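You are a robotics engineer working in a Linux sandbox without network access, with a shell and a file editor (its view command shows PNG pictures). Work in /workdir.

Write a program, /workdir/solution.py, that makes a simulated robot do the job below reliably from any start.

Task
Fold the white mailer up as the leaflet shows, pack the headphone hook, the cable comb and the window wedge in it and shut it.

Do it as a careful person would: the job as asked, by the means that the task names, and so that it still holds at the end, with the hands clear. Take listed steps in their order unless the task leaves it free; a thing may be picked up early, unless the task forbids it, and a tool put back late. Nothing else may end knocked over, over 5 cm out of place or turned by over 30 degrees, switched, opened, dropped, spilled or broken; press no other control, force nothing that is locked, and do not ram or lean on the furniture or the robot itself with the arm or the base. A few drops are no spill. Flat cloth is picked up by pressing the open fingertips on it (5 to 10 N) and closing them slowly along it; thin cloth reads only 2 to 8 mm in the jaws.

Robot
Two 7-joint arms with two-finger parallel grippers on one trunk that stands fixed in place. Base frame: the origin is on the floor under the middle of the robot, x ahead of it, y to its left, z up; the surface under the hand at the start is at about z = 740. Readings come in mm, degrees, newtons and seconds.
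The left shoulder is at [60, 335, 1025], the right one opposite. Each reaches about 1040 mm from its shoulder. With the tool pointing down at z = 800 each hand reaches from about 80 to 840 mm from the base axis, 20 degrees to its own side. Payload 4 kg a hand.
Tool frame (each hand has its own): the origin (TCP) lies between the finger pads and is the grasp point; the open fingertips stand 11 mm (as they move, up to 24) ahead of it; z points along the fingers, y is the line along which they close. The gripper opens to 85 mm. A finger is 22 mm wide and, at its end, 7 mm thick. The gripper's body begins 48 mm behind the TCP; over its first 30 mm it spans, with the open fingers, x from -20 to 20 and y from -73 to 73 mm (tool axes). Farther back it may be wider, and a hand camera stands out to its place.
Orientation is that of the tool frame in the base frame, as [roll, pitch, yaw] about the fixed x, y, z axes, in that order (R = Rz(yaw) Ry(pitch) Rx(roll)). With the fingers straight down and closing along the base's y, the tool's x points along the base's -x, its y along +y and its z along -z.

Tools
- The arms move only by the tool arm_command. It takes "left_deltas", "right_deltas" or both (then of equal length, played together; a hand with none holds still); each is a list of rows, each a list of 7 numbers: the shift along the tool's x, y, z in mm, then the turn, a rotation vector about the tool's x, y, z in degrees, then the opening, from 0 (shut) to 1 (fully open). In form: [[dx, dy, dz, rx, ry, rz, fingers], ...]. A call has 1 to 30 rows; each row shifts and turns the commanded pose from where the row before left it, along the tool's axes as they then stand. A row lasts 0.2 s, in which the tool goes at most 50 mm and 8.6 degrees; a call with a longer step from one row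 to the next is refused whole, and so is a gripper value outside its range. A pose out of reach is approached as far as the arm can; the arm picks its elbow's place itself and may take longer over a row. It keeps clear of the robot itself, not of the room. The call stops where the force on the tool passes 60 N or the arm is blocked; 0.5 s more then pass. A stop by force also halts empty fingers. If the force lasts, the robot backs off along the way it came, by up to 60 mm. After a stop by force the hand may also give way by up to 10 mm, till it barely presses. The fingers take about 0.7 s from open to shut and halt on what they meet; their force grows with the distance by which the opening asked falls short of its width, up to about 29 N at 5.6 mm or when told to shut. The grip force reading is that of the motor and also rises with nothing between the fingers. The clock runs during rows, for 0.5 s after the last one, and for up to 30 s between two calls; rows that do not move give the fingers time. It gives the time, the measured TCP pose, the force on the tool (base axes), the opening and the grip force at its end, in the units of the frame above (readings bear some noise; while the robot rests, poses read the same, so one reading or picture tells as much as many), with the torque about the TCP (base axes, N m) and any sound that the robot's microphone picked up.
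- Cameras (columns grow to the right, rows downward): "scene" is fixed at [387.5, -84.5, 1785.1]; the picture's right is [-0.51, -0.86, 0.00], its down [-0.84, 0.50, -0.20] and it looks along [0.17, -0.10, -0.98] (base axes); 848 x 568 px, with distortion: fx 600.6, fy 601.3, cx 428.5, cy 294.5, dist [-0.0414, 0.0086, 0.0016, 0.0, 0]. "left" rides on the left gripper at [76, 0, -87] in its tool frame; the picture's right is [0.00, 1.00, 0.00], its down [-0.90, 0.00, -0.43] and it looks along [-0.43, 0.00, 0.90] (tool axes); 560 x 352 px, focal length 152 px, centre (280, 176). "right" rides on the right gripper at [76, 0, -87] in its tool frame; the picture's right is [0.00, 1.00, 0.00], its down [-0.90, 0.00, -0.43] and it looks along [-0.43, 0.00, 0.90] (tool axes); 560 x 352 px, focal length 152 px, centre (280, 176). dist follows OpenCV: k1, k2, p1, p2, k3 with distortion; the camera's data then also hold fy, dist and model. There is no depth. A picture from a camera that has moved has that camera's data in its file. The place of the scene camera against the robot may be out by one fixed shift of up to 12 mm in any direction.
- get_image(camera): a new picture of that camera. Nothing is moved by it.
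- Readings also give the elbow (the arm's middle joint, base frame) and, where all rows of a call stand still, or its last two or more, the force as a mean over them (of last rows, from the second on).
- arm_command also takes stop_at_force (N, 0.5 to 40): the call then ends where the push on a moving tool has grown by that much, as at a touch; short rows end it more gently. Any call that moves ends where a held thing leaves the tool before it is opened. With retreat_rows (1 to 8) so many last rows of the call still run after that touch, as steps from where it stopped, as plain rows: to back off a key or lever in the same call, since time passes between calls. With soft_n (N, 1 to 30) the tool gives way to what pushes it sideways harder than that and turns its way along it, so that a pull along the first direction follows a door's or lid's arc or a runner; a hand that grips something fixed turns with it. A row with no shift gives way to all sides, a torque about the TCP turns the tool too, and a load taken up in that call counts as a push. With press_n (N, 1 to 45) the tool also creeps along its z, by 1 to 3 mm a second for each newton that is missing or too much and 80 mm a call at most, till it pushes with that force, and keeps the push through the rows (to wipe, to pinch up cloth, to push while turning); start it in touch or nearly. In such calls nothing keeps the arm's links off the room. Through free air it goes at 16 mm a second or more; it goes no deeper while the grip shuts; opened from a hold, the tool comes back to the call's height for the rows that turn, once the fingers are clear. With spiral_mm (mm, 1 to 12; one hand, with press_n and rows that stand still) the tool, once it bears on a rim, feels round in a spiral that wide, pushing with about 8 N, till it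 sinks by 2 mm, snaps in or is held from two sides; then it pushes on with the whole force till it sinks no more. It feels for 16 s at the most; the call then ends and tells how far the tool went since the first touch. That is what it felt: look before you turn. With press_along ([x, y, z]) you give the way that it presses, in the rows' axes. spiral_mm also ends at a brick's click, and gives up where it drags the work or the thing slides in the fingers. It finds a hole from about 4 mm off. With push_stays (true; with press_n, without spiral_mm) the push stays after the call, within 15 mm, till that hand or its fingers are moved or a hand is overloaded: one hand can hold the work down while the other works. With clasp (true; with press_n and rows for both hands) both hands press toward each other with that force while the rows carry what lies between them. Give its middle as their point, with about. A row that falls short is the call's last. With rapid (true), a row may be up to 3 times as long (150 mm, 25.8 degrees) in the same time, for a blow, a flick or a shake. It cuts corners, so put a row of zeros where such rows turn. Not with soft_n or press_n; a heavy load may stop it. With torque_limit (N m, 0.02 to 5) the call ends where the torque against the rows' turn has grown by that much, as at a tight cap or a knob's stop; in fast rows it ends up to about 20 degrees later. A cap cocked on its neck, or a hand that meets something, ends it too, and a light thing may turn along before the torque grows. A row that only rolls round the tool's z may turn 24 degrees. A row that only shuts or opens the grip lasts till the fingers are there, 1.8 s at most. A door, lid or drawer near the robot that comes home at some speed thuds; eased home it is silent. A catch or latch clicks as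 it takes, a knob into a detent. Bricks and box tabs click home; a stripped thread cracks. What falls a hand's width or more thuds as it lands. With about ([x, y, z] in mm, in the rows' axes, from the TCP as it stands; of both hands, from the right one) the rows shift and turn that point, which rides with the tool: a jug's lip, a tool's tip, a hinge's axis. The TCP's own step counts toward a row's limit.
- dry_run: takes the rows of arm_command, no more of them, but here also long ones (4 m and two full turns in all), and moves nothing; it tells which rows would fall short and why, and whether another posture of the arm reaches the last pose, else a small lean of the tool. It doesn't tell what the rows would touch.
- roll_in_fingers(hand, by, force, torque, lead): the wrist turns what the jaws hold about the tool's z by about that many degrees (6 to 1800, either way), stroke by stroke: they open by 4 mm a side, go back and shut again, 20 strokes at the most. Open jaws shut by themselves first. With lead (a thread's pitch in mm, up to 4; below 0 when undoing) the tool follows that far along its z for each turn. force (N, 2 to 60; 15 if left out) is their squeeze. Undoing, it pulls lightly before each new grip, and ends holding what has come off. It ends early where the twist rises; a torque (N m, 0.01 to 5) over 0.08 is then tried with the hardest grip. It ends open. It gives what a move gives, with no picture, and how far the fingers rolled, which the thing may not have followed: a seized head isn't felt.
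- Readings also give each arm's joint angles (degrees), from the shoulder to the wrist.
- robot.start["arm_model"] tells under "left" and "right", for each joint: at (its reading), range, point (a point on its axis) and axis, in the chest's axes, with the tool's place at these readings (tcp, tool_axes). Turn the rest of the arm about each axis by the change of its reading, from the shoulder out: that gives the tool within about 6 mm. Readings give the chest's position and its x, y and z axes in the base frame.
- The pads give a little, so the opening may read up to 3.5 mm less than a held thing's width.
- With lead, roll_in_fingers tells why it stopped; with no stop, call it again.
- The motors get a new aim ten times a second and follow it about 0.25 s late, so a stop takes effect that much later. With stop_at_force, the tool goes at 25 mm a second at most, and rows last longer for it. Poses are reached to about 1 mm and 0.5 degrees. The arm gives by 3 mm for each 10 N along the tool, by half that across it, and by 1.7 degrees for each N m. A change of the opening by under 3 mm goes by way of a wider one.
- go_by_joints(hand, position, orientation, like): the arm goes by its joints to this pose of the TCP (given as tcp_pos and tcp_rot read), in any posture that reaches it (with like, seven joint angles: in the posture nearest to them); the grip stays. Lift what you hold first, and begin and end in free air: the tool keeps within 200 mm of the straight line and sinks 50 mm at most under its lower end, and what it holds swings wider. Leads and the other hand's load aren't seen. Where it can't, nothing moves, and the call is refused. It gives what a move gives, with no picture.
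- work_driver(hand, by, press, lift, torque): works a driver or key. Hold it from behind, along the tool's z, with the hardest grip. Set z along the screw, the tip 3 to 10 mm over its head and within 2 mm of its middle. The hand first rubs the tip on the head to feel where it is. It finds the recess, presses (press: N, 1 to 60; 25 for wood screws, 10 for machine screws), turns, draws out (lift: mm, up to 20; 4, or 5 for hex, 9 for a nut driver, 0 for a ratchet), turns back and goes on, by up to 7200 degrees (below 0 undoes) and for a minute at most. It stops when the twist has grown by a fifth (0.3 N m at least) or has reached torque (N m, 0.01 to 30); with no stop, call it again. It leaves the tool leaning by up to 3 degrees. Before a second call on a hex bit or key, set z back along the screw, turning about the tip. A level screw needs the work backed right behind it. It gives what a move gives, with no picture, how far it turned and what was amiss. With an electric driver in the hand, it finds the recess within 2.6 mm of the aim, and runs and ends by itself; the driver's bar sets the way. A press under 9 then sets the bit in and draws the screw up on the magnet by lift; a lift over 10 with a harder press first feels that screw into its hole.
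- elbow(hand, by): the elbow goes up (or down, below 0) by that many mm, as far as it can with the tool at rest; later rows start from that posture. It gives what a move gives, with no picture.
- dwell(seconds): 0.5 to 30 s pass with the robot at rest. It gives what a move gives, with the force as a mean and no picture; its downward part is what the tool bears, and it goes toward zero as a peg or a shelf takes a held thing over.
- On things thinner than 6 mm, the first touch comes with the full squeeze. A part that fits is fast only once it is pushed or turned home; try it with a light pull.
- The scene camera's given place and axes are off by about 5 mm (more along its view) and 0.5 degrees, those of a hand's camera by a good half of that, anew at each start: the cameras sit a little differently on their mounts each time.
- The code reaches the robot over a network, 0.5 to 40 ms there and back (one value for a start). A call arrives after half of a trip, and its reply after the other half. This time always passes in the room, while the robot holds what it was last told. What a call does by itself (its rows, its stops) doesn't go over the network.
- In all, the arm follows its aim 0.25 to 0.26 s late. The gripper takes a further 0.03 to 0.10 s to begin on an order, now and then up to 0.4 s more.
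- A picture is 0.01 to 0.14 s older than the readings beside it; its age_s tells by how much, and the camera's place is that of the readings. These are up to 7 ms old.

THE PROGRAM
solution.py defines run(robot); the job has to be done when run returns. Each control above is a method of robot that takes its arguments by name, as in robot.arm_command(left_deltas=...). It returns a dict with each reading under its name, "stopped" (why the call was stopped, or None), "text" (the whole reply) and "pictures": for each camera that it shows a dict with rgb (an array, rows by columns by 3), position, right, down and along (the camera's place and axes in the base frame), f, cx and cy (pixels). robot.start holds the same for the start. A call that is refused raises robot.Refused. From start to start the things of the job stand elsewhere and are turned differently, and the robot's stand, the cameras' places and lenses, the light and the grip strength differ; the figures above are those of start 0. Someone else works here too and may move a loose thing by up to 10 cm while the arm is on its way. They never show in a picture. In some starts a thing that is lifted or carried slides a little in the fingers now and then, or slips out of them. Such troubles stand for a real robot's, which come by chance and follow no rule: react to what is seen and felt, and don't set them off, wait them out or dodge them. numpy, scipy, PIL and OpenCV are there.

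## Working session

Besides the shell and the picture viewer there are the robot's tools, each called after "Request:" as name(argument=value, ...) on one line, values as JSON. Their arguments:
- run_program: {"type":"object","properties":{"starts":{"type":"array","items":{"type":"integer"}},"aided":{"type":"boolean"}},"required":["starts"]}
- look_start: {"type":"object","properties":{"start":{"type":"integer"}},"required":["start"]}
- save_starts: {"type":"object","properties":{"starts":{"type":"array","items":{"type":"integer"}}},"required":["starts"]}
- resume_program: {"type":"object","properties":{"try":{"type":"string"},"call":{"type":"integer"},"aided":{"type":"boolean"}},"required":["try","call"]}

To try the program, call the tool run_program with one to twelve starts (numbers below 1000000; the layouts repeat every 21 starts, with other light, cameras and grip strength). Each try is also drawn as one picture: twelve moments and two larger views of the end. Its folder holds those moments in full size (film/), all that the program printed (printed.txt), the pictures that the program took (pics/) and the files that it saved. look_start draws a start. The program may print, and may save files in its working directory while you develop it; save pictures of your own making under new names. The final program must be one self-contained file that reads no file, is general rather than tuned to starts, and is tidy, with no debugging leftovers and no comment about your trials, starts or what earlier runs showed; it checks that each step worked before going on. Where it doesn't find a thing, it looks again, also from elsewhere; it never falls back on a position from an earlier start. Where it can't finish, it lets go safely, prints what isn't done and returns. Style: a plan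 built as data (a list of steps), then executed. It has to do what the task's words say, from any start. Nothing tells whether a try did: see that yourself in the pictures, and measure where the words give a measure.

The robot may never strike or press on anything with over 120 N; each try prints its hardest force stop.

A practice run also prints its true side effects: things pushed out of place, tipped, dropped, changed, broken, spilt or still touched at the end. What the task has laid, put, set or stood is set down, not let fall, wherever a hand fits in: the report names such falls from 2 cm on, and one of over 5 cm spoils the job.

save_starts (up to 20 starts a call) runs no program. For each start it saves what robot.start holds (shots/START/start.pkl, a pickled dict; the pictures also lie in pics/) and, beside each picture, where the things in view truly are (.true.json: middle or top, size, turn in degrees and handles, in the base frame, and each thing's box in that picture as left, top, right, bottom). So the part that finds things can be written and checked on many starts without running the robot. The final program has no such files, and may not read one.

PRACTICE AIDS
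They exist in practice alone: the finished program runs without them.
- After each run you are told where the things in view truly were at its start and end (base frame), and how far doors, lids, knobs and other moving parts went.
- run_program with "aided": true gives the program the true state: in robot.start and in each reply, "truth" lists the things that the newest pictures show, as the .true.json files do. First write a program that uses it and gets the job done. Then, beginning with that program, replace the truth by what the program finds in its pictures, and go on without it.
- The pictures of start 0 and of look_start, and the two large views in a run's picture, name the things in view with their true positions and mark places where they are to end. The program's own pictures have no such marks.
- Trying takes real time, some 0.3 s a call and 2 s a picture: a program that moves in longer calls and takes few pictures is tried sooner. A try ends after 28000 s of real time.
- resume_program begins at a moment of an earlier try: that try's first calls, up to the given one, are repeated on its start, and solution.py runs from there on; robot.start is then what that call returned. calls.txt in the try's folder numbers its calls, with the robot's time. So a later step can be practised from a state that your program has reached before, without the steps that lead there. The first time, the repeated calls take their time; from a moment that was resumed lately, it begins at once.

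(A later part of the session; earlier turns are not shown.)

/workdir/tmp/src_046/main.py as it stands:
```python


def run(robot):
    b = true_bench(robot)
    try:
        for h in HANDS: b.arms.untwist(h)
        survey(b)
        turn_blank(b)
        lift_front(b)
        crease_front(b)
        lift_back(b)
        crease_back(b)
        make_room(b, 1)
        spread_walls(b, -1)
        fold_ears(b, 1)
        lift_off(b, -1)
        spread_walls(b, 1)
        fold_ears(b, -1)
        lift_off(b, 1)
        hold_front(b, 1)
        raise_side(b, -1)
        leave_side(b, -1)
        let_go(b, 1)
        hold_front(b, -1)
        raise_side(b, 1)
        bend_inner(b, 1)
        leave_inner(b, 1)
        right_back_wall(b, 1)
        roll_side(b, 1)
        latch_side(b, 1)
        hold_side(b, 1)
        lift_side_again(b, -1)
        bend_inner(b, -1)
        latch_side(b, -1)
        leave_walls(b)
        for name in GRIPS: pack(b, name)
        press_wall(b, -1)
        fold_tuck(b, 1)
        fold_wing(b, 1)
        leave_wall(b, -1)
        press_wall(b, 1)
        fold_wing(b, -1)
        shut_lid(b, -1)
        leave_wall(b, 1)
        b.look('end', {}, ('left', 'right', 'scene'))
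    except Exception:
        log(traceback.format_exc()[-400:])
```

```bash
cd /workdir; cat src/fold.py
```

```text
# ---------------------------------------------------------------- finding and turning the blank
def named(panel, side):
    return f"{panel} {'R' if side > 0 else 'L'}"


def ready(b, side, gap=0.0):
    """A pose beside the mailer from which the hand's camera sees it."""
    return b.pose((side * 215, -75, 170), down(-side * U - V, side * 15, -10), gap)


def upright(b, side, place, heading, gap=WIDEST):
    """The pose with the fingertips at this place in the base frame and the camera turned inward by `heading`."""
    return vec(*place) + Z * tip_ahead(gap), down(vec(-cos(heading), side * sin(heading), 0)), gap


def fit_blank(b, views, least, search=()):
    """Fit the flat blank, and how the cameras sit, to these pictures."""
    state = b.state()
    for reach, step, turn in search:
        state = b.eyes.try_places(views, state, reach, step, turn)
    spread = np.r_[20, 20, 5, np.full(len(CREASES), 0.01)]
    state = b.eyes.refine(views, state, spread, (12, 8, 5, 3, 2, 1.5, 1.5), calibrate=True)
    if b.eyes.quality(views, state) < least:
        b.eyes = Eyes(TABLE)
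        raise Trouble('the blank is not seen clearly')
    b.believe(state)


def find_mailer(b):
    """Find the blank, then look at it from three sides to learn how the cameras sit."""
    for hand in HANDS:
        b.arms.untwist(hand)
    if b.attempt:
        b.travel({s: upright(b, s, (420 + 50 * b.attempt, -s * (560 - 100 * b.attempt), TABLE + 260), 60) for s in b.hands})
    fit_blank(b, b.views(), 0.6, ((270, 30, 180), (32, 8, 12)))
    (x, y, _), views = b.origin + b.axes @ V * 50, []
    for heading in (0, 90, 180):
        b.travel({s: upright(b, s, (min(x + 70 * cos(heading), 620), y - s * (135 + 40 * sin(heading)), TABLE + 110), heading)
                  for s in b.hands})
        views += b.views()
    fit_blank(b, views, 0.72)
    b.look()


def drag(b, middle, pivot):
    """Both hands press lightly on the card and turn it one stroke toward facing the robot, with `pivot` toward `middle`."""
    turn = np.clip((-90 - b.state()[2] + 180) % 360 - 180, -56, 56)
    start, spoke = b.origin + b.axes @ pivot, rot(Z, -turn / 2) @ -V * 95

    def pose(side, share, height):
        R = down(vec(-cos(30), side * sin(30), 0), 0, -side * 15)
        tip = start + share * (middle - start) + rot(Z, share * turn) @ spoke * side + Z * height
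        return tip - R @ Z * tip_ahead(0), R, 0.0

    b.travel({side: pose(side, 0, 110) for side in b.hands})
    b.move({side: [pose(side, 0, 12)] for side in b.hands}, free=True)
    for side in b.hands:
        b.move({side: [b.shifted(side, -Z * 14)]}, step=3, stop_at_force=3)
    depth = {side: b.tip(side)[2] - 2.5 for side in b.hands}
    b.move({side: [pose(side, share, depth[side]) for share in np.linspace(0, 1, 9)] for side in b.hands}, step=12)
    b.move({side: [pose(side, 1, 25), pose(side, 1, 110)] for side in b.hands}, free=True)
    views = b.views()
    b.believe(b.eyes.try_places(views, b.eyes.try_places(views, b.state() + np.r_[0, 0, turn / 2, np.zeros(len(CREASES))],
                                                         120, 20, 50), 24, 8, 10))
    b.look()


def turn_blank(b):
    """Turn the blank till its lid points away from the robot."""
    pivot = vec(0, 45, 0)
    middle = b.origin + b.axes @ pivot - vec(45, 0, 0)
    for _ in range(14):
        if b.axes[1, 0] < -cos(33):
            return
        drag(b, middle, pivot)
    raise Trouble('the blank does not turn')


# ---------------------------------------------------------------- the front and back walls
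CORNER = (-11, 0, 0)


def farther_side(b):
    """The side whose hand has farther to go to the front wall."""
    return -1 if (b.origin - b.axes @ V * 120)[1] < 0 else 1


def lift_front(b, s):
    """One hand holds the floor down. The other pushes against the front wall's edge and so takes it up by friction."""
    u, lifter, holder = s * 28, down(-V, 0, 1), down(V, -s * 22, 2)
    b.travel({-s: b.pose((-s * 40, 30, 110), holder), s: b.pose((s * 70, -115, 110), lifter)})
    b.move({-s: [b.pose((u, 18, 50), holder), b.pose((u, 18, 14), holder)],
            s: [b.pose((u, -116, 40), lifter), b.pose((u, -105, 11), lifter, at=CORNER)]}, free=True)
    if b.look() > 7:
        raise Trouble('the mailer has moved')
    b.hold_down(-s, 28, 8)
    b.touch_down(s)
    low = b.tip(s, CORNER)[2] - 3.0
    b.move({s: [b.shifted(s, Z * 3), b.shifted(s, (0, -24, 3)), b.pose((u, -129, low), lifter, at=CORNER)]}, step=12)
    if not b.move({s: [b.shifted(s, V * 20)]}, step=2, stop_at_force=4):
        raise Trouble('the front edge is not felt')
    b.push(s, [b.shifted(s, V * min(row, 4)) for row in range(1, 9)], 16, V)
    edge = b.tip(s, CORNER)[1]
    for start, end in ((0, 21), (21, 48)):
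        b.push(s, [b.shifted(s, 63 * vec(0, cos(start) - cos(a), sin(a) - sin(start))) for a in span(start, end, 3)], 16, V)
        if b.tip(s, CORNER)[1] > edge + 63 * (1 - cos(end)) + 9:
            break
    b.move({s: [b.shifted(s, (0, -28, -2)), b.shifted(s, (0, -54, -8))]}, free=True)
    b.move({-s: [b.shifted(-s, (0, 5, 26)), b.pose((u, 40, 20), holder)]}, free=True)
    b.look({'front': 20})
    b.check({'front': 12})


def fold_front(b, over=144):
    """Fold the front wall far past upright and hold it there, so that it springs back to about upright."""
    s = farther_side(b)
    u, wedge, holder = s * 28, down(-V, 0, -20), down(V, -s * 22, 2)

    def path(angles, slack=0):
        tips = [spot({'front': a}, 'front', u, -102.4) if a >= 70 else
                spot({'front': a}, 'front', u, -119.4) - 17 * vec(0, -sin(20), cos(20)) for a in angles]
        return [b.pose(np.maximum(tip - V * slack, (-999, -999, 10.5)), wedge, at=CORNER) for tip in tips]

    if b.angles['front'] < 12:
        lift_front(b, s)
    else:
        b.travel({-s: b.pose((-s * 40, 40, 110), holder), s: b.pose((s * 70, -140, 110), wedge)})
        b.move({-s: [b.pose((u, 40, 50), holder)], s: [b.pose((u, -140, 50), wedge)]}, free=True)
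    b.move({-s: [b.pose((u, 40, 14), holder)], s: path([15], 14)}, free=True)
    b.hold_down(-s)
    b.move({s: path(span(20, over, 9))})
    b.robot.dwell(seconds=6)
    b.move({s: path(span(over, 90, 12)) + path([80], 14)})
    b.move({-s: [b.shifted(-s, (0, 0, 25)), b.shifted(-s, (-s * 58, -10, 100))],
            s: [b.shifted(s, (0, -10, 25)), b.shifted(s, (s * 120, -10, 80))]}, free=True)
    b.look({'front': 80})


def grip_front(b, side, lean):
    """The hand takes the front wall between its fingers and sets it upright."""
    axes, top = down(-side * U, side * lean), -56.4 - 45 * cos(b.angles['front'])
    b.travel({side: b.pose((side * 42, top, 100), axes, 45), -side: ready(b, -side)})
    b.approach(side, [b.pose((side * 42, top, 26), axes, 45)])
    b.move({side: [b.pose((side * 42, np.interp(gap, [12, 45], [-56.4, top]), 26), axes, gap) for gap in (32, 20, 8, 0, 0)]})
    b.angles['front'] = 90


def release_front(b, side):
    axes = b.axes.T @ b.arms.aim[b.hands[side]][1]
    b.move({side: [b.shifted(side, Z * 3, 14), b.shifted(side, Z * 8, 36), b.shifted(side, Z * 8 - axes @ Z * 70, 36)]}, free=True)
    b.angles['front'] = min(b.angles['front'], 82)


def stand_back(b):
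    b.travel({side: ready(b, side) for side in b.hands})


def carried(b, side, turn, pivot, shift=(0, 0, 0)):
    """The hand's pose after a turn about a point and a shift, both in the mailer's frame."""
    p, R, gap = b.arms.aim[b.hands[side]]
    turn, pivot = b.axes @ turn @ b.axes.T, b.origin + b.axes @ vec(*pivot)
    return pivot + turn @ (p - pivot) + b.axes @ vec(*shift), turn @ R, gap


def slide(b, x):
    """Held by its front wall, the mailer is slid till it stands square before the robot, at this distance."""
    turn = -90 - b.state()[2]
    shift = b.axes.T @ (vec(x, np.clip(b.origin[1], -15, 15), TABLE) - b.origin)
    if abs(turn) > 3 or np.linalg.norm(shift) > 8:
        b.move({side: [carried(b, side, rot(Z, f * turn), (0, 0, 0), f * shift) for f in np.linspace(0, 1, 8)]
                for side in b.hands}, step=20)
        b.origin, b.axes = b.origin + b.axes @ shift, rot(Z, turn) @ b.axes
    b.look()


def under_lid(b, s, angle, load=1.0):
    """The shut fingers, coming from the side, bear on the lid's outer face; past upright they slide down to the back wall."""
    axes = down(-s * U, s * np.interp(angle, [30, 90, 150], [62, 52, 38]), np.interp(angle, [20, 90, 140], [-5, 22, 12]))
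    v, bend = np.interp(angle, [93, 148], [163, 115]), load * np.interp(angle, [93, 130], [6, 0])
    return b.pose(against({'back': angle, 'lid': bend}, 'lid' if v > 124 else 'back', s * 66, v, axes), axes)


def beside_lid(b, s, angle):
    p, R, gap = under_lid(b, s, angle, 0)
    return p + b.axes @ vec(s * 110, 0, 45), R, gap


def lift_back(b, s, up_to=76):
    """One hand tilts the blank by its front wall, so that the other gets under the lid and can bend the back wall up."""
    axes, holder, tilt = down(-s * U, s * 62, -5), down(s * U, -s * 20, -15), 18 + 2 * b.attempt
    grip_front(b, -s, -10)
    slide(b, np.clip(545, b.origin[0] - 70, b.origin[0] - (0 if b.attempt else 10) - 40 * abs(b.axes[0, 0])))
    b.travel({s: b.pose((s * 200, 130, 110), axes)})
    b.move({-s: [carried(b, -s, rot(-s * V, a), (-s * 160, 0, 0)) for a in span(6, tilt, 7)], s: [b.pose((s * 175, 160, 70), axes)]})
    b.peek('tilted')
    b.move({s: [b.pose((s * 140, 162, 52), axes), b.pose((s * 66, 165, 17), axes)]}, step=25)
    b.move({-s: [carried(b, -s, rot(s * V, tilt - 11), (-s * 160, 0, 0))]}, step=10)
    release_front(b, -s)
    b.move({-s: [b.pose((-s * 30, 0, 110), holder), b.pose((-s * 30, 0, 40), holder)]})
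    b.move({-s: [b.pose((-s * 30, 0, 10), holder)]}, step=8)
    b.hold_down(-s, 22)
    b.look({'front': (60, 90), 'back': (0, 24), 'lid': (-6, 12), named('wing', s): (0, 36)})
    b.move({s: [under_lid(b, s, a) for a in span(20, up_to, 8)]})
    b.peek('back up')
    b.move({s: [under_lid(b, s, a, np.interp(a, [40, up_to], [0, 1])) for a in span(up_to, 28, 12)]})
    b.move({-s: [b.shifted(-s, (0, 0, 25)), b.shifted(-s, (-s * 30, -10, 100))]}, free=True)
    b.look({'back': 34, 'front': (60, 90), named('wing', s): (0, 36)})
    b.check({'back': 22})


def fold_back(b, over=154):
    """Fold the back wall, with the lid, far past upright and hold it there."""
    s = farther_side(b) * (-1) ** (b.attempt // 2)
    holder = down(s * U, -s * 48, 0)
    if b.angles['back'] < 28:
        lift_back(b, s)
    else:
        first = min(b.angles['back'] - 6, 50)
        b.travel({s: beside_lid(b, s, first), -s: b.pose((-s * 180, -10, 110), holder, WIDEST)})
        b.move({s: [under_lid(b, s, first, 0)]}, free=True)
    b.move({-s: [b.pose((-s * 160, -4, 100), holder, WIDEST), b.pose((-s * 160, -4, 20), holder, WIDEST)]}, free=True)
    b.hold_down(-s, 31)
    b.move({s: [under_lid(b, s, a, np.interp(a, [40, 84], [0, 1])) for a in span(40, over, 8)]})
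    b.robot.dwell(seconds=8)
    b.peek('back over')
    b.move({s: [under_lid(b, s, a, 0) for a in span(over, 70, 12)]})
    b.move({-s: [b.shifted(-s, (0, 0, 25)), b.shifted(-s, (-s * 20, -20, 130)), ready(b, -s)],
            s: [b.shifted(s, (s * 100, 20, 40)), b.shifted(s, (s * 140, -70, 70)), ready(b, s)]}, step=48, free=True)
    b.look({'back': 84, 'front': (56, 90), 'wing L': (-30, 36), 'wing R': (-30, 36), 'back ear L': (-36, 24), 'back ear R': (-36, 24)})


def make_room(b):
    """With the lid off the table there is room to slide the mailer to where both hands work best."""
    if b.origin[0] < 532 or abs(b.origin[1]) > 35 or abs(b.axes[0, 0]) > sin(8):
        grip_front(b, 1, 27)
        slide(b, WORK_PLACE[0])
        release_front(b, 1)
        stand_back(b)
        b.look({'front': (60, 90)})


def right_back_wall(b, s):
    """Push the back wall upright by the lid."""
    b.travel({s: beside_lid(b, s, 46)})
    b.move({s: [under_lid(b, s, 46, 0)]}, free=True)
    b.move({s: [under_lid(b, s, a, 0.5) for a in span(60, 93, 8)]})
    b.move({s: [under_lid(b, s, 64, 0), beside_lid(b, s, 46), ready(b, s)]}, step=48, free=True)
    b.look({'back': 86})


# ---------------------------------------------------------------- the ears
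# For each ear, by its angle: the height of the push, the camera's turn toward the middle, the lean along u and v.
EAR_SWEEPS = {'back ear': ([0, 40, 80, 160], [28, 24, 20, 20], [30] * 4, [57, 57, 52, 36], [18, 6, -18, -24]),
              'front ear': ([0, 60, 110, 150], [24, 22, 22, 22], [17, 6, 0, 0], [32, 32, 32, 28], [-28, -20, -10, 0])}


def spread_walls(b, s):
    """The open hand presses on the floor; its knuckles keep the front and back walls, and so the wings, leaning outward."""
    axes = down(-s * U, s * 22)
    b.travel({s: b.pose((s * 45, -25, 115), axes, 80), -s: ready(b, -s)})
    b.move({s: [b.pose((s * 45, 4, 95), axes, 80), b.pose((s * 45, 4, 16), axes, 80)]}, step=25, free=True)
    b.hold_down(s, 16)
    b.angles['front'] = min(b.angles['front'], 72)
    b.look({'back': 66})


def ear_pose(b, s, ear, angle, shift=(0, 0, 0)):
    height, turn, lean_u, lean_v = (np.interp(angle, EAR_SWEEPS[ear][0], row) for row in EAR_SWEEPS[ear][1:])
    axes = down(-V * cos(turn) - s * U * sin(turn), s * lean_u, lean_v)
    name, v = named(ear, s), (56.4 + height) * (1 if ear == 'back ear' else -1)
    tip = against({**b.angles, name: angle}, name, s * (90 + np.interp(angle, [0, 60], [42, 38])), v, axes)
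    return b.pose(tip + vec(*shift), axes)


def fold_ears(b, s, over=160):
    """Sweep both ears of one side far in, so that they spring back to about square."""
    spread_walls(b, -s)
    ears = [(ear, back) for ear, back in (('back ear', 1), ('front ear', -1)) if b.angles[named(ear, s)] < 72]
    for ear, back in ears:
        first = min(0, b.angles[named(ear, s)])
        b.move({s: [ear_pose(b, s, ear, first, shift) for shift in
                    ((s * 75, back * 10, 60), (s * 30, back * 16, 5), (0, back * 14, 0))]}, free=True)
        b.move({s: [ear_pose(b, s, ear, a) for a in span(first, over, 12)]})
        b.robot.dwell(seconds=2)
        b.move({s: [ear_pose(b, s, ear, a) for a in span(over, 80, 20)]})
        b.move({s: [ear_pose(b, s, ear, 80, (s * 45, 0, 35))]}, free=True)
    b.move({s: [b.shifted(s, (s * 20, 0, 70))]}, free=True)
    b.move({-s: [b.shifted(-s, shift) for shift in (Z * 20, (-s * 10, -4, 85), (-s * 20, -35, 115))]}, free=True)
    stand_back(b)
    b.look({'front': (60, 90), **{named(ear, s): 89 for ear, _ in ears}})


# ---------------------------------------------------------------- the side walls
def side_angles(s, outer, bend=0.0):
    top = np.interp(bend, [0, 30, 90, 140, 180], [0, 15, 63, 50, 65])
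    return {named('outer', s): outer, named('top', s): top, named('inner', s): bend - top}


def hold_front(b, s):
    """The hand grips the front wall and presses the mailer on the table by it."""
    grip_front(b, s, 27)
    slide(b, max(b.origin[0], 535))
    b.move({s: [b.shifted(s, -Z * 5)]})


def hold_side(b, s):
    """The hand grips a finished side wall and keeps the lid back with its body."""
    axes = down(-V)
    b.travel({s: b.pose((s * 90.3, -20, 110), axes, 34), -s: ready(b, -s)})
    b.move({s: [b.pose((s * 90.3, -10, 76), axes, 34)]}, free=True)
    b.approach(s, [b.pose((s * 90.3, 0, 36), axes, 34)])
    b.move({s: [b.pose((s * 90.3, 24, 32), axes, gap) for gap in (30, 0, 0)]}, step=10)
    b.look()


def release_side(b, s):
    b.move({s: [b.shifted(s, gap=34), b.shifted(s, (0, -15, 15), 34), b.shifted(s, (0, -40, 65), 34)]}, free=True)


def pincer(b, s, inner_tip, lean, gap):
    """The open hand astride a side wall, given by the inner finger's tip."""
    return b.pose(inner_tip + s * gap / 2 * vec(cos(lean), 0, -s * sin(lean)), down(-V, s * lean, -6), gap)


def astride(b, s, bend):
    """One finger bears on the inner wall, the other keeps the outer wall upright."""
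    lean = np.interp(bend, [52, 90, 135, 172], [25, 22, 14, 0])
    tip = spot(side_angles(s, 90, bend), named('inner', s), s * 209, 2, -np.interp(bend, [52, 100], [3, 0]))
    return pincer(b, s, tip, lean, max(0, np.interp(bend, [52, 100], [116, 96]) - s * tip[0]) / cos(lean))


def under_side(b, s, outer, bend):
    """The shut fingers bear on the inner wall's outer face."""
    turn, lean, back = (np.interp(bend, [16, 52], ends) for ends in ([90, 0], [55, 25], [0, -6]))
    axes = down(-V * cos(turn) - s * U * sin(turn), s * lean, back)
    return b.pose(against(side_angles(s, outer, bend), named('inner', s), s * 206, 0, axes), axes)


def raise_side(b, s):
    """The shut fingers get under a side wall and push it upright. If it lies flat, the other hand tilts the mailer for that."""
    if b.angles[named('outer', s)] < 30:
        axes, pressing = down(-s * U, s * 55, 0), b.shifted(-s)
        pivot, tilt = (185, 10) if b.angles[named('outer', -s)] < 20 else (105, 12)
        b.travel({s: b.pose((s * 275, -5, 100), axes)})
        b.move({-s: [b.shifted(-s, Z * 5)]})
        b.move({-s: [carried(b, -s, rot(-s * V, a), (-s * pivot, 0, 0)) for a in span(4, tilt + 3 * b.attempt, 4)],
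                s: [b.pose((s * 270, -5, 55), axes), b.pose((s * 262, -5, 15), axes)]}, step=20)
        b.peek('tilted')
        b.move({s: [b.pose((s * 204, -5, 16), axes)]}, step=20)
        b.move({-s: [pressing], s: [under_side(b, s, 16, 8)]}, step=8)
        b.move({s: [under_side(b, s, a, 14) for a in span(20, 90, 8)]})
    else:
        p, R, gap = under_side(b, s, 24, 0)
        b.travel({s: (p + b.axes @ vec(s * 70, 0, 25), R, gap)})
        b.move({s: [(p, R, gap)]}, free=True)
        b.move({s: [under_side(b, s, a, np.interp(a, [45, 65], [0, 14])) for a in span(32, 90, 8)]})
    b.angles.update({named('top', s): 7, named('inner', s): 7})
    b.look({named('outer', s): 90})
    b.check({named('outer', s): 70})


def lean_side(b, s):
    """Raise a side wall and leave it leaning, so that a finger gets under it later."""
    hold_front(b, -s)
    raise_side(b, s)
    b.move({s: [under_side(b, s, 70, 5), under_side(b, s, 40, 0)]})
    b.move({s: [b.shifted(s, (s * 45, 0, 10)), b.shifted(s, (s * 55, -50, 70)), ready(b, s)]}, free=True)
    release_front(b, -s)
    stand_back(b)
    b.angles.update(side_angles(s, 48))
    b.look({'front': (60, 90), named('outer', s): (0, 80)})


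def bend_inner(b, s):
    """From pushing the raised side wall, the hand opens astride it and bends the inner wall down."""
    b.move({s: [under_side(b, s, 90, a) for a in span(16, 52, 4)]})
    b.move({s: [astride(b, s, 52)] * 2}, step=8)
    b.move({s: [astride(b, s, a) for a in span(59, 140, 7)]})
    b.peek('half down')


def leave_inner(b, s):
    """Open the hand wide and let the bent side wall spring back."""
    b.move({s: [astride(b, s, 115), pincer(b, s, vec(s * 48, 0, 75), 20, 80), pincer(b, s, vec(s * 85, 0, 125), 25, 80)]}, step=12)
    b.move({s: [b.shifted(s, (s * 50, -20, 30)), ready(b, s)]}, free=True)
    b.angles.update(side_angles(s, 50, 100))
    b.look({named('outer', s): (20, 92), named('inner', s): (-50, 120)})


def roll_side(b, s):
    """The open hand pushes a side wall whose inner wall is already bent upright, and bends that down."""
    def pushing(outer):
        lean, gap = np.interp(outer, [45, 90], [55, 20]), np.interp(outer, [45, 90], [80, 56])
        tip = spot(side_angles(s, outer), named('outer', s), s * 135, 0, -1)
        return pincer(b, s, tip - s * gap * vec(cos(lean), 0, -s * sin(lean)), lean, gap)

    p, R, gap = pushing(45)
    b.travel({s: (p + b.axes @ vec(s * 60, 0, 40), R, gap)})
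    b.move({s: [(p + b.axes @ vec(s * 30, 0, 0), R, gap)]}, free=True)
    b.move({s: [pushing(a) for a in span(45, 90, 8)]}, step=15)
    b.move({s: [astride(b, s, a) for a in span(105, 140, 7)]})
    b.peek('half down')


def latch_side(b, s):
    """The fingers squeeze the doubled wall shut low down. Then the hand leans back and its palm presses the tabs home."""
    def on_wall(v, z, gap, lean_u=0, lean_v=-6):
        return b.pose((s * 90.3, v, z), down(-V, s * lean_u, lean_v), gap)

    b.move({s: [astride(b, s, 146), astride(b, s, 152), pincer(b, s, vec(s * 67, 2, 11), 0, 29)]}, step=6)
    b.move({s: [pincer(b, s, vec(s * 72, 2, 11), 0, 24), pincer(b, s, vec(s * 78, 2, 11), 0, 17)]}, step=4)
    for rocking in ((0, 0, 0), (-8, 0, 5, 0, 0), (-10, 0, 6, 0, 0)):
        b.move({s: [on_wall(2, 12, 0, lean) for lean in rocking]})
        b.peek('squeezed')
        if b.arms.gap(b.hands[s]) > 13.5:
            continue
        b.move({s: [on_wall(2, 12, 13), on_wall(8, 24, 13), on_wall(41, 22, 13, 0, -33)]}, step=8)
        b.move({s: [on_wall(41, 12, 13, 0, -33), on_wall(41, 12, 6, 0, -33)]}, step=5)
        for newtons in (24, 35, 41, 45):
            b.push(s, [b.shifted(s)] * 8, newtons, -Z, push_stays=True)
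            if newtons > 30 and b.arms.clicks >= 2:
                break
        b.move({s: [b.shifted(s, gap=30)] * 2})
        b.move({s: [b.pose((s * 90.3, 33, 30), down(-V, 0, -33), 30)]}, step=8, free=True)
        if b.arms.clicks >= 2:
            b.angles.update({named(panel, s): 90 for panel in ('outer', 'top', 'inner')})
            return release_side(b, s)
        b.move({s: [on_wall(2, 26, 30), on_wall(2, 12, 26)]}, step=8)
    leave_inner(b, s)
    raise Trouble('the tabs have not clicked')


def close_side(b, s):
    """Raise a side wall, roll its inner wall over the ears and latch it. The first one needs the back wall set upright midway."""
    first, outer = b.angles[named('top', -s)] < 60, named('outer', s)
    if b.angles[outer] < 75:
        b.arms.clicks = 0
    if b.arms.clicks >= 2:
        return
    (hold_front if first else hold_side)(b, -s)
    bent = b.angles[named('top', s)] + b.angles[named('inner', s)] > 70
    if not bent:
        raise_side(b, s)
        bend_inner(b, s)
        if first:
            b.robot.dwell(seconds=3)
            leave_inner(b, s)
    if first:
        right_back_wall(b, s)
    if first or bent:
        roll_side(b, s)
    latch_side(b, s)
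    (release_front if first else release_side)(b, -s)
    stand_back(b)
    b.angles['front'] = 88
    b.look({outer: (40, 92)})
```

```bash
cd /workdir; cat src/pack.py src/shut.py src/main.py src/dev.py
```

```text
# ---------------------------------------------------------------- packing
# name: point and width of the grip across it, and of the grip along it
GRIPS = {'headphone hook': (((6, 0), 40), ((0, 10), 70)),
         'cable comb': (((0, 0), 26), ((0, 0), 68)),
         'window wedge': (((-10, 0), 26), ((0, 0), 73))}
BERTHS = (47, -53, -7)
PLAIN_GRIPS = [(False, lean) for lean in (10, 0, 20)]
ALL_GRIPS = [(lengthwise, sign * lean) for lean in range(0, 50, 8) for lengthwise in (False, True) for sign in (1, -1)]
LOOKOUTS = [(480, 400), (640, 450), (620, 260), (420, 220)]


def find(b, name, cameras=CAMERAS):
    """Find a thing from where the hands are, else from other places. Returns the side of the hand that is to take it."""
    found = find_thing(b.views(cameras), name, WORK_PLACE)
    if found is None and cameras != CAMERAS:
        raise Trouble(f'the {name} is not under the hand')
    for x, y in LOOKOUTS:
        if found is None:
            b.travel({s: upright(b, s, (x, -s * y, TABLE + 190), 20) for s in b.hands})
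            found = find_thing(b.views(), name, WORK_PLACE)
    if found is None:
        raise Trouble(f'the {name} is not found')
    b.things[name] = found
    return 1 if found[0][1] < b.origin[1] else -1


def in_mailer(b, name):
    u, v, _ = (b.things[name][0] - b.origin) @ b.axes
    return abs(u) < 80 and abs(v) < 50


def clear_of_mailer(b, pose):
    """The least distance between the hand and the mailer, once that stands with its lid up."""
    p, R, gap = pose
    balls = np.array([(0, s * y, z, r) for s in (1, -1) for y, z, r in ((gap / 2 + 26, -15, 15), (52, -55, 24))]
                     + [(0, 0, -90, 42), (0, 0, -170, 50), (80, 0, -95, 28), (45, 0, -170, 45)], float)
    at = (p + balls[:, :3] @ R.T - b.origin) @ b.axes
    blocks = (((-95, -58, 0), (95, 62, 66)), ((-136, 45, 66), (136, 70, 170)), ((-80, 40, 170), (80, 75, 230)))
    gaps = [(np.linalg.norm(at - np.clip(at, *block), axis=1) - balls[:, 3]).min() for block in blocks]
    return min(gaps) if b.angles['back'] > 10 else np.inf


def backed_off(pose, by, gap=None):
    p, R, old_gap = pose
    return p - R @ Z * by, R, old_gap if gap is None else gap


def comfortable(b, side, pose):
    """Whether the wrist can turn to this pose, reaches it with some room and keeps the hand off the mailer."""
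    p, R, _ = pose
    toward = (SHOULDERS[b.hands[side]] - p) * vec(1, 1, 0)
    heading = np.degrees(np.arctan2(-side * np.cross(toward, R[:, 0])[2], toward @ R[:, 0]))
    return (not -160 < heading < -22 and 330 < np.linalg.norm(p - 308 * R @ Z + Z * 50 - SHOULDERS[b.hands[side]]) < 722
            and min(clear_of_mailer(b, pose), clear_of_mailer(b, backed_off(pose, 110))) > 4)


def grasp_pose(b, side, name, choices):
    """The first pose round the thing, of these (lengthwise, lean toward the camera), that is free and in reach."""
    (middle, axes), hand = b.things[name], b.hands[side]
    for lengthwise, lean in choices:
        point, width = GRIPS[name][lengthwise]
        if abs(axes[2, 2]) < 0.5 and not lengthwise:
            width = THICK
        tip = vec(*(middle + axes @ vec(*point, 0))[:2], TABLE + 3.5 + 11 * sin(abs(lean)))
        line = np.cross(Z, axes @ U) if lengthwise else axes @ U
        for camera in sorted((line, -line), key=lambda way: way @ (tip - SHOULDERS[hand])):
            R = rot(np.cross(Z, camera), lean) @ down(camera)
            pose = tip - R @ Z * tip_ahead(width), R, width
            if comfortable(b, side, pose) and b.arms.reaches(hand, b.arms.swing(hand, backed_off(pose, 110)) + [pose]):
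                return pose
    return None


def check_grip(b, side, name):
    if b.arms.gap(b.hands[side]) < 7:
        raise Trouble(f'the {name} is not in the fingers')


def take(b, side, name, choices):
    """Go to a thing, look at it again from close by, grip it and lift it a little. Returns the pose of the grip."""
    first = grasp_pose(b, side, name, choices)
    if first is None:
        raise Trouble(f'the {name} is out of reach')
    wide = min(WIDEST, first[2] + 34)
    b.travel({side: backed_off(first, 110, wide)})
    b.move({side: [backed_off(first, 45, wide)]}, step=25, free=True)
    find(b, name, [b.hands[side]])
    pose = grasp_pose(b, side, name, choices)
    if pose is None or np.linalg.norm(pose[0] - first[0]) > 25 or np.linalg.norm(turn_between(pose[1], first[1])) > 0.5:
        raise Trouble(f'the {name} has moved')
    p, R, width = pose
    b.move({side: [backed_off(pose, 30, wide)]}, free=True)
    b.approach(side, [(p, R, wide)])
    b.move({side: [(p, R, width + 4), (p, R, 0.0), (p, R, 0.0)]})
    b.move({side: [(p + Z * 22, R, 0.0)]}, step=12)
    check_grip(b, side, name)
    return pose


def set_down(b, side, pose):
    """Lower the held thing till it stands, open the fingers a little and draw them out."""
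    p, R, _ = pose
    b.move({side: [(p - Z * 4, R, 0.0)]}, step=4, stop_at_force=3)
    b.move({side: [b.shifted(side, Z * 1, min(WIDEST, b.arms.gap(b.hands[side]) + 11))] * 2})
    b.move({side: [backed_off(b.shifted(side), by) for by in (20, 110)]}, free=True)


def set_aside(b, side, name):
    """Lay a thing out of the way of the folding, where a plain grip reaches it."""
    hand = b.hands[side]
    p, R, width = take(b, side, name, ALL_GRIPS)
    others = [middle for other, (middle, _) in b.things.items() if other != name]

    def room(place):
        return min(120, np.linalg.norm(place - b.origin) - 210, *(np.linalg.norm(place - middle) for middle in others))

    places = [vec(x, -side * y, p[2]) for x in (560, 620, 680) for y in (390, 430, 470, 510)]
    square = np.degrees(np.arctan2(R[1, 0], -R[0, 0]))
    for place in sorted(places, key=lambda place: np.linalg.norm(place - p) / 10 - room(place)):
        for turn in (square, square + 180, 0):
            goal = place, rot(Z, turn) @ R, 0.0
            path = b.arms.swing(hand, (place + Z * 22, *goal[1:]))
            if comfortable(b, side, goal) and b.arms.reaches(hand, path + [goal]):
                b.move({side: path}, step=30)
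                check_grip(b, side, name)
                return set_down(b, side, goal)
    raise Trouble(f'there is no place for the {name}')


def clear_away(b, name):
    """A thing that lies where the blank or the hands will pass is laid aside."""
    side = find(b, name)
    if abs(b.things[name][0][1]) < 345 or grasp_pose(b, side, name, PLAIN_GRIPS) is None:
        b.travel({-side: upright(b, -side, (450, side * 330, TABLE + 190), 45)})
        set_aside(b, side, name)
        find(b, name)
        if abs(b.things[name][0][1]) < 330:
            raise Trouble(f'the {name} is still in the way')


def pack(b, name):
    """Set a thing in a free berth of the mailer. Near a side wall the hand leans away from that."""
    side = find(b, name)
    if in_mailer(b, name):
        return
    if grasp_pose(b, side, name, PLAIN_GRIPS) is None:
        set_aside(b, side, name)
        find(b, name)
    p, R, width = take(b, side, name, PLAIN_GRIPS)
    taken = [(b.things[other][0] - b.origin) @ b.axes @ U for other in b.things if in_mailer(b, other)]
    u = max(BERTHS, key=lambda berth: min([38, *(abs(berth - other) for other in taken)]))
    lean, tilt = np.degrees(np.arccos(-R[2, 2])), -22 * np.sign(u) * (abs(u) > 20)
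    along = (p + R @ Z * tip_ahead(width) - b.things[name][0]) @ unit(R[:, 0] * vec(1, 1, 0))
    goal = b.pose((u, lean / 3 - 4 - along, CARD + 3.5 + 11 * sin(lean) + (width / 2 + 2) * sin(abs(tilt))),
                  rot(V, tilt) @ down(-V, 0, -lean), width)

    def over(*shift):
        return goal[0] + b.axes @ vec(*shift), goal[1], 0.0

    b.travel({side: (over(side * 230 - u, -25, 24)[0], b.axes @ down(-V, 0, -lean), 0.0)})
    check_grip(b, side, name)
    b.move({side: [over(side * 165 - u, -25, 85), over(0, -25, 85), over(0, -4, 55), over(0, 0, 22)]}, step=30)
    check_grip(b, side, name)
    set_down(b, side, goal)
    stand_back(b)
    b.look()
    find(b, name)
    if not in_mailer(b, name):
        raise Trouble(f'the {name} is not in the mailer')


# ---------------------------------------------------------------- shutting
def press_wall(b, s):
    """The shut fingers, leaning clear of the lid's way, press on a side wall's top."""
    axes = down(-V, s * 39, -8)
    b.travel({s: b.pose((s * 135, -15, 110), axes), -s: ready(b, -s)})
    b.move({s: [b.pose((s * 94, -5, 80), axes), b.pose((s * 86.5, -5, 72), axes)]}, step=20, free=True)
    b.hold_down(s, 22, 0)
    b.look()


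def leave_wall(b, s):
    b.move({s: [b.shifted(s, (s * 5, 0, 14)), b.shifted(s, (s * 60, -15, 40)), ready(b, s)]}, free=True)


def on_tuck(b, s, lid, tuck, gap=0.0, off=0.0):
    """The fingers round the tuck flap's corner, from the side."""
    angles = {**b.angles, 'lid': lid, 'tuck': tuck}
    x, z = vec(-s * sin(25), cos(25), 0), vec(-s * cos(25), -sin(25), 0)
    axes = placements(angles)['tuck'][0] @ np.stack([x, np.cross(z, x), z], 1)
    return b.pose(spot(angles, 'tuck', s * 54, 257, CARD / 2) - axes @ Z * off, axes, gap)


def fold_tuck(b, s, over=114):
    """Grip the tuck flap and roll it forward about its crease."""
    press_wall(b, -s)
    lid, first = b.angles['lid'], max(0, b.angles['tuck'])
    b.travel({s: on_tuck(b, s, lid, first, 56, 90)})
    b.move({s: [on_tuck(b, s, lid, first, 56)]}, step=25, free=True)
    b.move({s: [on_tuck(b, s, lid, first, gap) for gap in (25, 0, 0)]})
    b.move({s: [on_tuck(b, s, lid - np.interp(a, [50, over], [0, 11]), a) for a in span(first, over, 8)]})
    b.robot.dwell(seconds=2)
    b.peek('tuck over')
    b.move({s: [on_tuck(b, s, lid - np.interp(a, [62, over], [0, 11]), a) for a in span(over, 62, 8)]})
    b.move({s: [on_tuck(b, s, lid, 62, 30), on_tuck(b, s, lid, 62, 30), on_tuck(b, s, lid, 62, 30, 90)]}, free=True)
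    leave_wall(b, -s)
    stand_back(b)
    b.look({'tuck': 60})


def wing_pose(b, s, angle, giving, shift=(0, 0, 0)):
    """The shut fingers on the wing's outer face. The lid gives way: forward at first, backward at last."""
    axes, angles = down(-V, s * 50, np.interp(angle, [0, 90, 170], [12, -12, -42])), {**b.angles, named('wing', s): angle}
    if giving:
        angles.update(back=np.interp(angle, [70, 150], [91, 87]), lid=np.interp(angle, [50, 160], [17, 0]))
    return b.pose(against(angles, named('wing', s), s * 123, 178, axes) + vec(*shift), axes)


def fold_wing(b, s, over=170):
    """Sweep a wing of the lid far in, so that it springs back to a little more than square."""
    press_wall(b, -s)
    b.travel({s: wing_pose(b, s, 0, False, (s * 75, 22, 20))})
    b.move({s: [wing_pose(b, s, 0, False, (0, 22, 0))]}, free=True)
    b.move({s: [wing_pose(b, s, a, True) for a in span(12, over, 12)]})
    b.robot.dwell(seconds=3)
    b.peek('wing over')
    b.move({s: [wing_pose(b, s, a, True) for a in span(over, 85, 20)] + [wing_pose(b, s, 85, True, (s * 50, -10, 10)), ready(b, s)]},
           free=True)
    leave_wall(b, -s)
    b.look({named('wing', s): 99})


def on_lid(b, s, lid, back, gap=80, lean=0, tuck=None, shift=(0, 0, 0)):
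    """The open hand over the lid's edge: its far fingertip bears on the lid, so far `back` from the tuck flap.
    With an angle for that flap, the near fingertip bears on it."""
    angles = {'back': 91, 'lid': lid, 'tuck': tuck or 0}
    far = spot(angles, 'lid', s * 28, 228.7 - back)
    if tuck:
        across = far - spot(angles, 'tuck', s * 28, 268)
        gap, lean = np.linalg.norm(across), np.degrees(np.arctan2(across[2], across[1]))
    return b.pose(far - gap / 2 * vec(0, cos(lean), sin(lean)) + vec(*shift), down(-s * U, 0, -lean), gap)


def shut_lid(b, s):
    """One finger brings the lid down while the other bends the tuck flap in behind the front wall."""
    press_wall(b, -s)
    lid = min(45, b.angles['lid'] + b.angles['back'] - 91)
    b.travel({s: on_lid(b, s, lid, 22, 84, 8, shift=(s * 60, 8, 80))})
    b.move({s: [on_lid(b, s, lid, 22, 84, 8, shift=shift) for shift in ((0, 8, 70), (0, 10, 0))]}, step=25, free=True)
    b.move({s: [on_lid(b, s, a, np.interp(a, [20, 51], [22, 15]), 84, np.interp(a, [20, 51], [8, -3])) for a in span(lid, 51, 5)]})
    b.move({s: [on_lid(b, s, 51, 15, gap, -3) for gap in (70, 54)]})
    b.peek('lid half down')
    b.move({s: [on_lid(b, s, 51, np.interp(a, [55, 118], [15, 36]), tuck=a) for a in span(55, 118, 5)]})
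    b.peek('tuck in')
    b.move({s: [on_lid(b, s, a, 36, tuck=118) for a in span(51, 66, 3)]})
    b.peek('entered')
    b.move({s: [on_lid(b, s, a, 36, gap, lean) for a, gap, lean in ((66, 46, 28), (67, 54, 18), (68, 62, 10))]})
    b.move({s: [on_lid(b, s, a, 36, 62, np.interp(a, [68, 80], [10, 3])) for a in span(70, 91, 3)]})
    b.robot.dwell(seconds=5)
    b.peek('down')
    b.move({s: [b.shifted(s, shift) for shift in (Z * 4, Z * 10, Z * 20, (s * 30, -10, 90))] + [ready(b, s)]}, free=True)
    leave_wall(b, -s)
    b.angles.update(back=90, tuck=90)
    b.look({'lid': 90})


# ---------------------------------------------------------------- the plan
TRIES = 4
# What is to be done, the function that does it with its arguments, and the least angles that it must leave the creases at.
PLAN = [
    ('find the mailer', find_mailer, (), {}),
    *((f'find the {name}', find, (name,), {}) for name in GRIPS),
    *((f'get the {name} out of the way', clear_away, (name,), {}) for name in GRIPS),
    ('turn the blank to face the robot', turn_blank, (), {}),
    ('fold the front wall up', fold_front, (), {'front': 60}),
    ('fold the back wall up', fold_back, (), {'back': 66}),
    ('slide the mailer between the hands', make_room, (), {}),
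    ('fold the right ears in', fold_ears, (1,), {'front ear R': 72, 'back ear R': 72}),
    ('fold the left ears in', fold_ears, (-1,), {'front ear L': 72, 'back ear L': 72}),
    ('raise the left wall', lean_side, (-1,), {'outer L': 32}),
    ('raise the right wall and roll it in', close_side, (1,), {'outer R': 80, 'inner R': 60}),
    ('roll the left wall in', close_side, (-1,), {'outer L': 80, 'inner L': 60}),
    *((f'pack the {name}', pack, (name,), {}) for name in GRIPS),
    ('fold the tuck flap', fold_tuck, (1,), {'tuck': 40}),
    ('fold the right wing', fold_wing, (1,), {'wing R': 80}),
    ('fold the left wing', fold_wing, (-1,), {'wing L': 80}),
    ('shut the lid', shut_lid, (-1,), {'lid': 82}),
]


def clear_hands(b):
    """Set down and let go of whatever is held, draw both hands out and stand back."""
    def draw_out(side):
        hand = b.hands[side]
        b.arms.take_over(hand, pressing=False)
        if b.arms.gap(hand) > 7 and b.arms.aim[hand][2] == 0:
            b.move({side: [b.shifted(side, -Z * max(1, b.tip(side)[2] - 3))]}, step=5, stop_at_force=3)
        if b.tip(side)[2] < 160:
            back = backed_off(b.shifted(side), 70, min(WIDEST, b.arms.gap(hand) + 28))
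            b.move({side: [backed_off(b.shifted(side), 3, back[2])] * 2 + [back]}, step=25, free=True)
            b.move({side: [b.shifted(side, Z * max(1, 130 - b.tip(side)[2]))]}, free=True)

    for action in (lambda: draw_out(1), lambda: draw_out(-1), lambda: stand_back(b)):
        try:
            action()
        except (Trouble, b.robot.Refused) as trouble:
            print('clearing the hands:', trouble)


def carry_out(b, title, action, arguments, least):
    """Try a step till it is seen to have worked. Returns whether it has."""
    for b.attempt in range(TRIES):
        try:
            if b.attempt and action is not find_mailer:
                b.look({name: (-10, 104) for name in least})
            action(b, *arguments)
            b.check(least)
            return True
        except (Trouble, b.robot.Refused) as trouble:
            print(f'{title}: {trouble}')
            clear_hands(b)
    return False


def run(robot):
    bench = Bench(robot)
    for done, step in enumerate(PLAN):
        if not carry_out(bench, *step):
            print('Not done:', '; '.join(title for title, *_ in PLAN[done:]))
            return
    print('The mailer is folded, packed and shut.')


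# ---------------------------------------------------------------- development hooks
import time, pickle, json, traceback, sys, builtins
np.set_printoptions(precision=1, suppress=True, linewidth=200)
TRUE = {'front wall': 'front', 'back wall': 'back', 'lid': 'lid', 'tuck flap': 'tuck'}
for _s in ('left', 'right'):
    for _a, _b in (('front ear', 'front ear'), ('back ear', 'back ear'), ('outer wall', 'outer'), ('wall top', 'top'), ('inner wall', 'inner'), ('lid wing', 'wing')):
        TRUE[f'{_s} {_a}'] = f'{_b} {_s[0].upper()}'
def short(n): return ''.join(w[0] for w in n.split()) if ' ' in n else n[0].upper()
def log(*a): open('log.txt', 'a').write(' '.join(map(str, a)) + '\n')
def print(*a): log(SPY.n, 'PRINT', *a)
def caller(skip):
    f = sys._getframe(2)
    while f.f_code.co_name in skip and f.f_back: f = f.f_back
    return f.f_code.co_name
class Spy:
    def __init__(s, robot):
        s.r = robot; s.start = robot.start; s.n = 0; s.th = {}; s.fresh = set(); s.b = None; s.Refused = robot.Refused; s.t0 = time.time(); s.pics = {}
    def see(s, r):
        t = r.get('truth') or []
        if isinstance(t, dict): t = t.get('things', t)
        for x in t: s.th[x['name']] = x; s.fresh.add(x['name'])
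    def __getattr__(s, name):
        def call(**kw):
            s.n += 1; r = getattr(s.r, name)(**kw)
            if name == 'dry_run':
                if 'every row' not in r['text']: log(s.n, 'DRY', r['text'][:120])
            elif name == 'get_image': s.see(r); s.pics.update(r['pictures'])
            else:
                s.fresh = set(); s.pics = {}
                b = s.b; old = b.arms.reply; b.arms.reply = r
                o = f"{s.n} {caller(('call', 'move', 'push', 'travel', '<dictcomp>', 'hold_down', 'touch_down', 'approach'))[:12]} t={r['time_s']:.0f}"
                for side, h in b.hands.items():
                    if h + '_deltas' in kw or name != 'arm_command':
                        o += f" |{'+' if side > 0 else '-'} {b.tip(side)} e{b.axes.T @ (b.arms.measured(h)[0] - b.arms.aim[h][0])} F{b.force(side)} g{b.arms.gap(h):.0f}"
                b.arms.reply = old
                extra = [l for l in r['text'].split('\n') if not l.startswith(('left_', 'right_', 'time_s', 'chest', 'left joints', 'right joints', 'stops so far'))]
                log(' '.join(o.split()), *[e[:18] if e.startswith('stopped in row') and 'as much' in e else e for e in extra])
            return r
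        return call
def dump(b, label, **more):
    s = SPY
    pickle.dump(dict(pics=s.pics, label=label, truth={k: s.th[k] for k in s.fresh}, fit=(b.eyes.mounts, b.state()), reply={k: v for k, v in b.arms.reply.items() if k.startswith(('left_', 'right_'))}, **more), open(f'look{s.n:03d}.pkl', 'wb'))
def true_angles(): return {v: SPY.th['white mailer ' + k]['now'] for k, v in TRUE.items() if 'white mailer ' + k in SPY.fresh}
def true_place(b):
    if 'white mailer' not in SPY.fresh: return ''
    m = SPY.th['white mailer']; d = b.state()[:3] - vec(*m['centre'][:2], m['yaw']); d[2] = (d[2] + 180) % 360 - 180
    return f"err{d} z{m['centre'][2]:.0f} tilt{m['tilt']}"
_look, _follow, _find, _fit_blank, _carry = Bench.look, Eyes.follow, find, fit_blank, carry_out
def follow(e, views, expected, limits):
    st = _follow(e, views, expected, limits); SPY.last = dict(expected=expected, limits=limits, q=e.quality(views, st)); return st
def look(b, changes=()):
    label = caller(())
    try: return _look(b, changes)
    finally:
        t = true_angles(); items = []
        for n, a in b.angles.items():
            if n in t and abs(t[n] - a) > 4: items.append(f'{short(n)}={a:.0f}/{t[n]:.0f}')
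            elif abs(a) > 3 and (n in SPY.last['limits'] or not ('ear' in n or abs(a - 90) < 4)): items.append(f'{short(n)}={a:.0f}' + ('' if n in t or not t else '?'))
        log(SPY.n, 'LOOK', label, *items, '|', b.state()[:3], f"q{SPY.last['q']:.2f}", true_place(b), f'({time.time() - SPY.t0:.0f}s)'); dump(b, label, **SPY.last)
def peek(b, label):
    if not PEEK or 'truth' not in SPY.start: return
    for c in HANDS: SPY.get_image(camera=c)
    log(SPY.n, 'PEEK', label, *[f'{short(n)}={a:.0f}' for n, a in true_angles().items() if abs(a) > 3 and not ('ear' in n and abs(a - 89) < 4)], '|', true_place(b)); dump(b, label)
def find(b, name, cameras=CAMERAS):
    try: return _find(b, name, cameras)
    finally:
        m, ax = b.things.get(name, (np.zeros(3), np.eye(3))); yaw = np.degrees(np.arctan2(ax[1, 0], ax[0, 0])); t = SPY.th.get(name)
        log(SPY.n, 'FIND', name, m, f'{yaw:.0f} up{ax[2, 2]:.0f}', f"true {t['centre']} {t['yaw']} {t['tilt']}" if name in SPY.fresh else ''); dump(b, 'find ' + name)
def fit_blank(b, views, least, search=()):
    _fit_blank(b, views, least, search); log(SPY.n, 'CAL', b.state()[:3], f'q{b.eyes.quality(views, b.state()):.2f}', true_place(b))
def carry_out(b, title, *a):
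    log(SPY.n, 'STEP', title); pickle.dump((b.state(), b.eyes.mounts, b.things), open(f'step{SPY.n:03d}.pkl', 'wb')); return _carry(b, title, *a)
Bench.look, Bench.peek, Eyes.follow, PEEK, RESUME = look, peek, follow, True, None
PLAN = [(t, find if f is _find else f, a, l) for t, f, a, l in PLAN]
def run(robot):
    global SPY
    SPY = Spy(robot); b = SPY.b = Bench(SPY); first = 0
    try:
        if RESUME:
            SPY.n, first, state, mounts, things = RESUME; b.believe(np.array(state)); b.eyes.mounts = {k: np.array(v) for k, v in mounts.items()}
            b.things = {k: tuple(map(np.array, v)) for k, v in things.items()}
        for step in PLAN[first:]:
            if not carry_out(b, *step): return log(SPY.n, 'FAILED', step[0])
        log(SPY.n, 'DONE')
    except Exception: log(SPY.n, 'Error', traceback.format_exc()[-900:])
```

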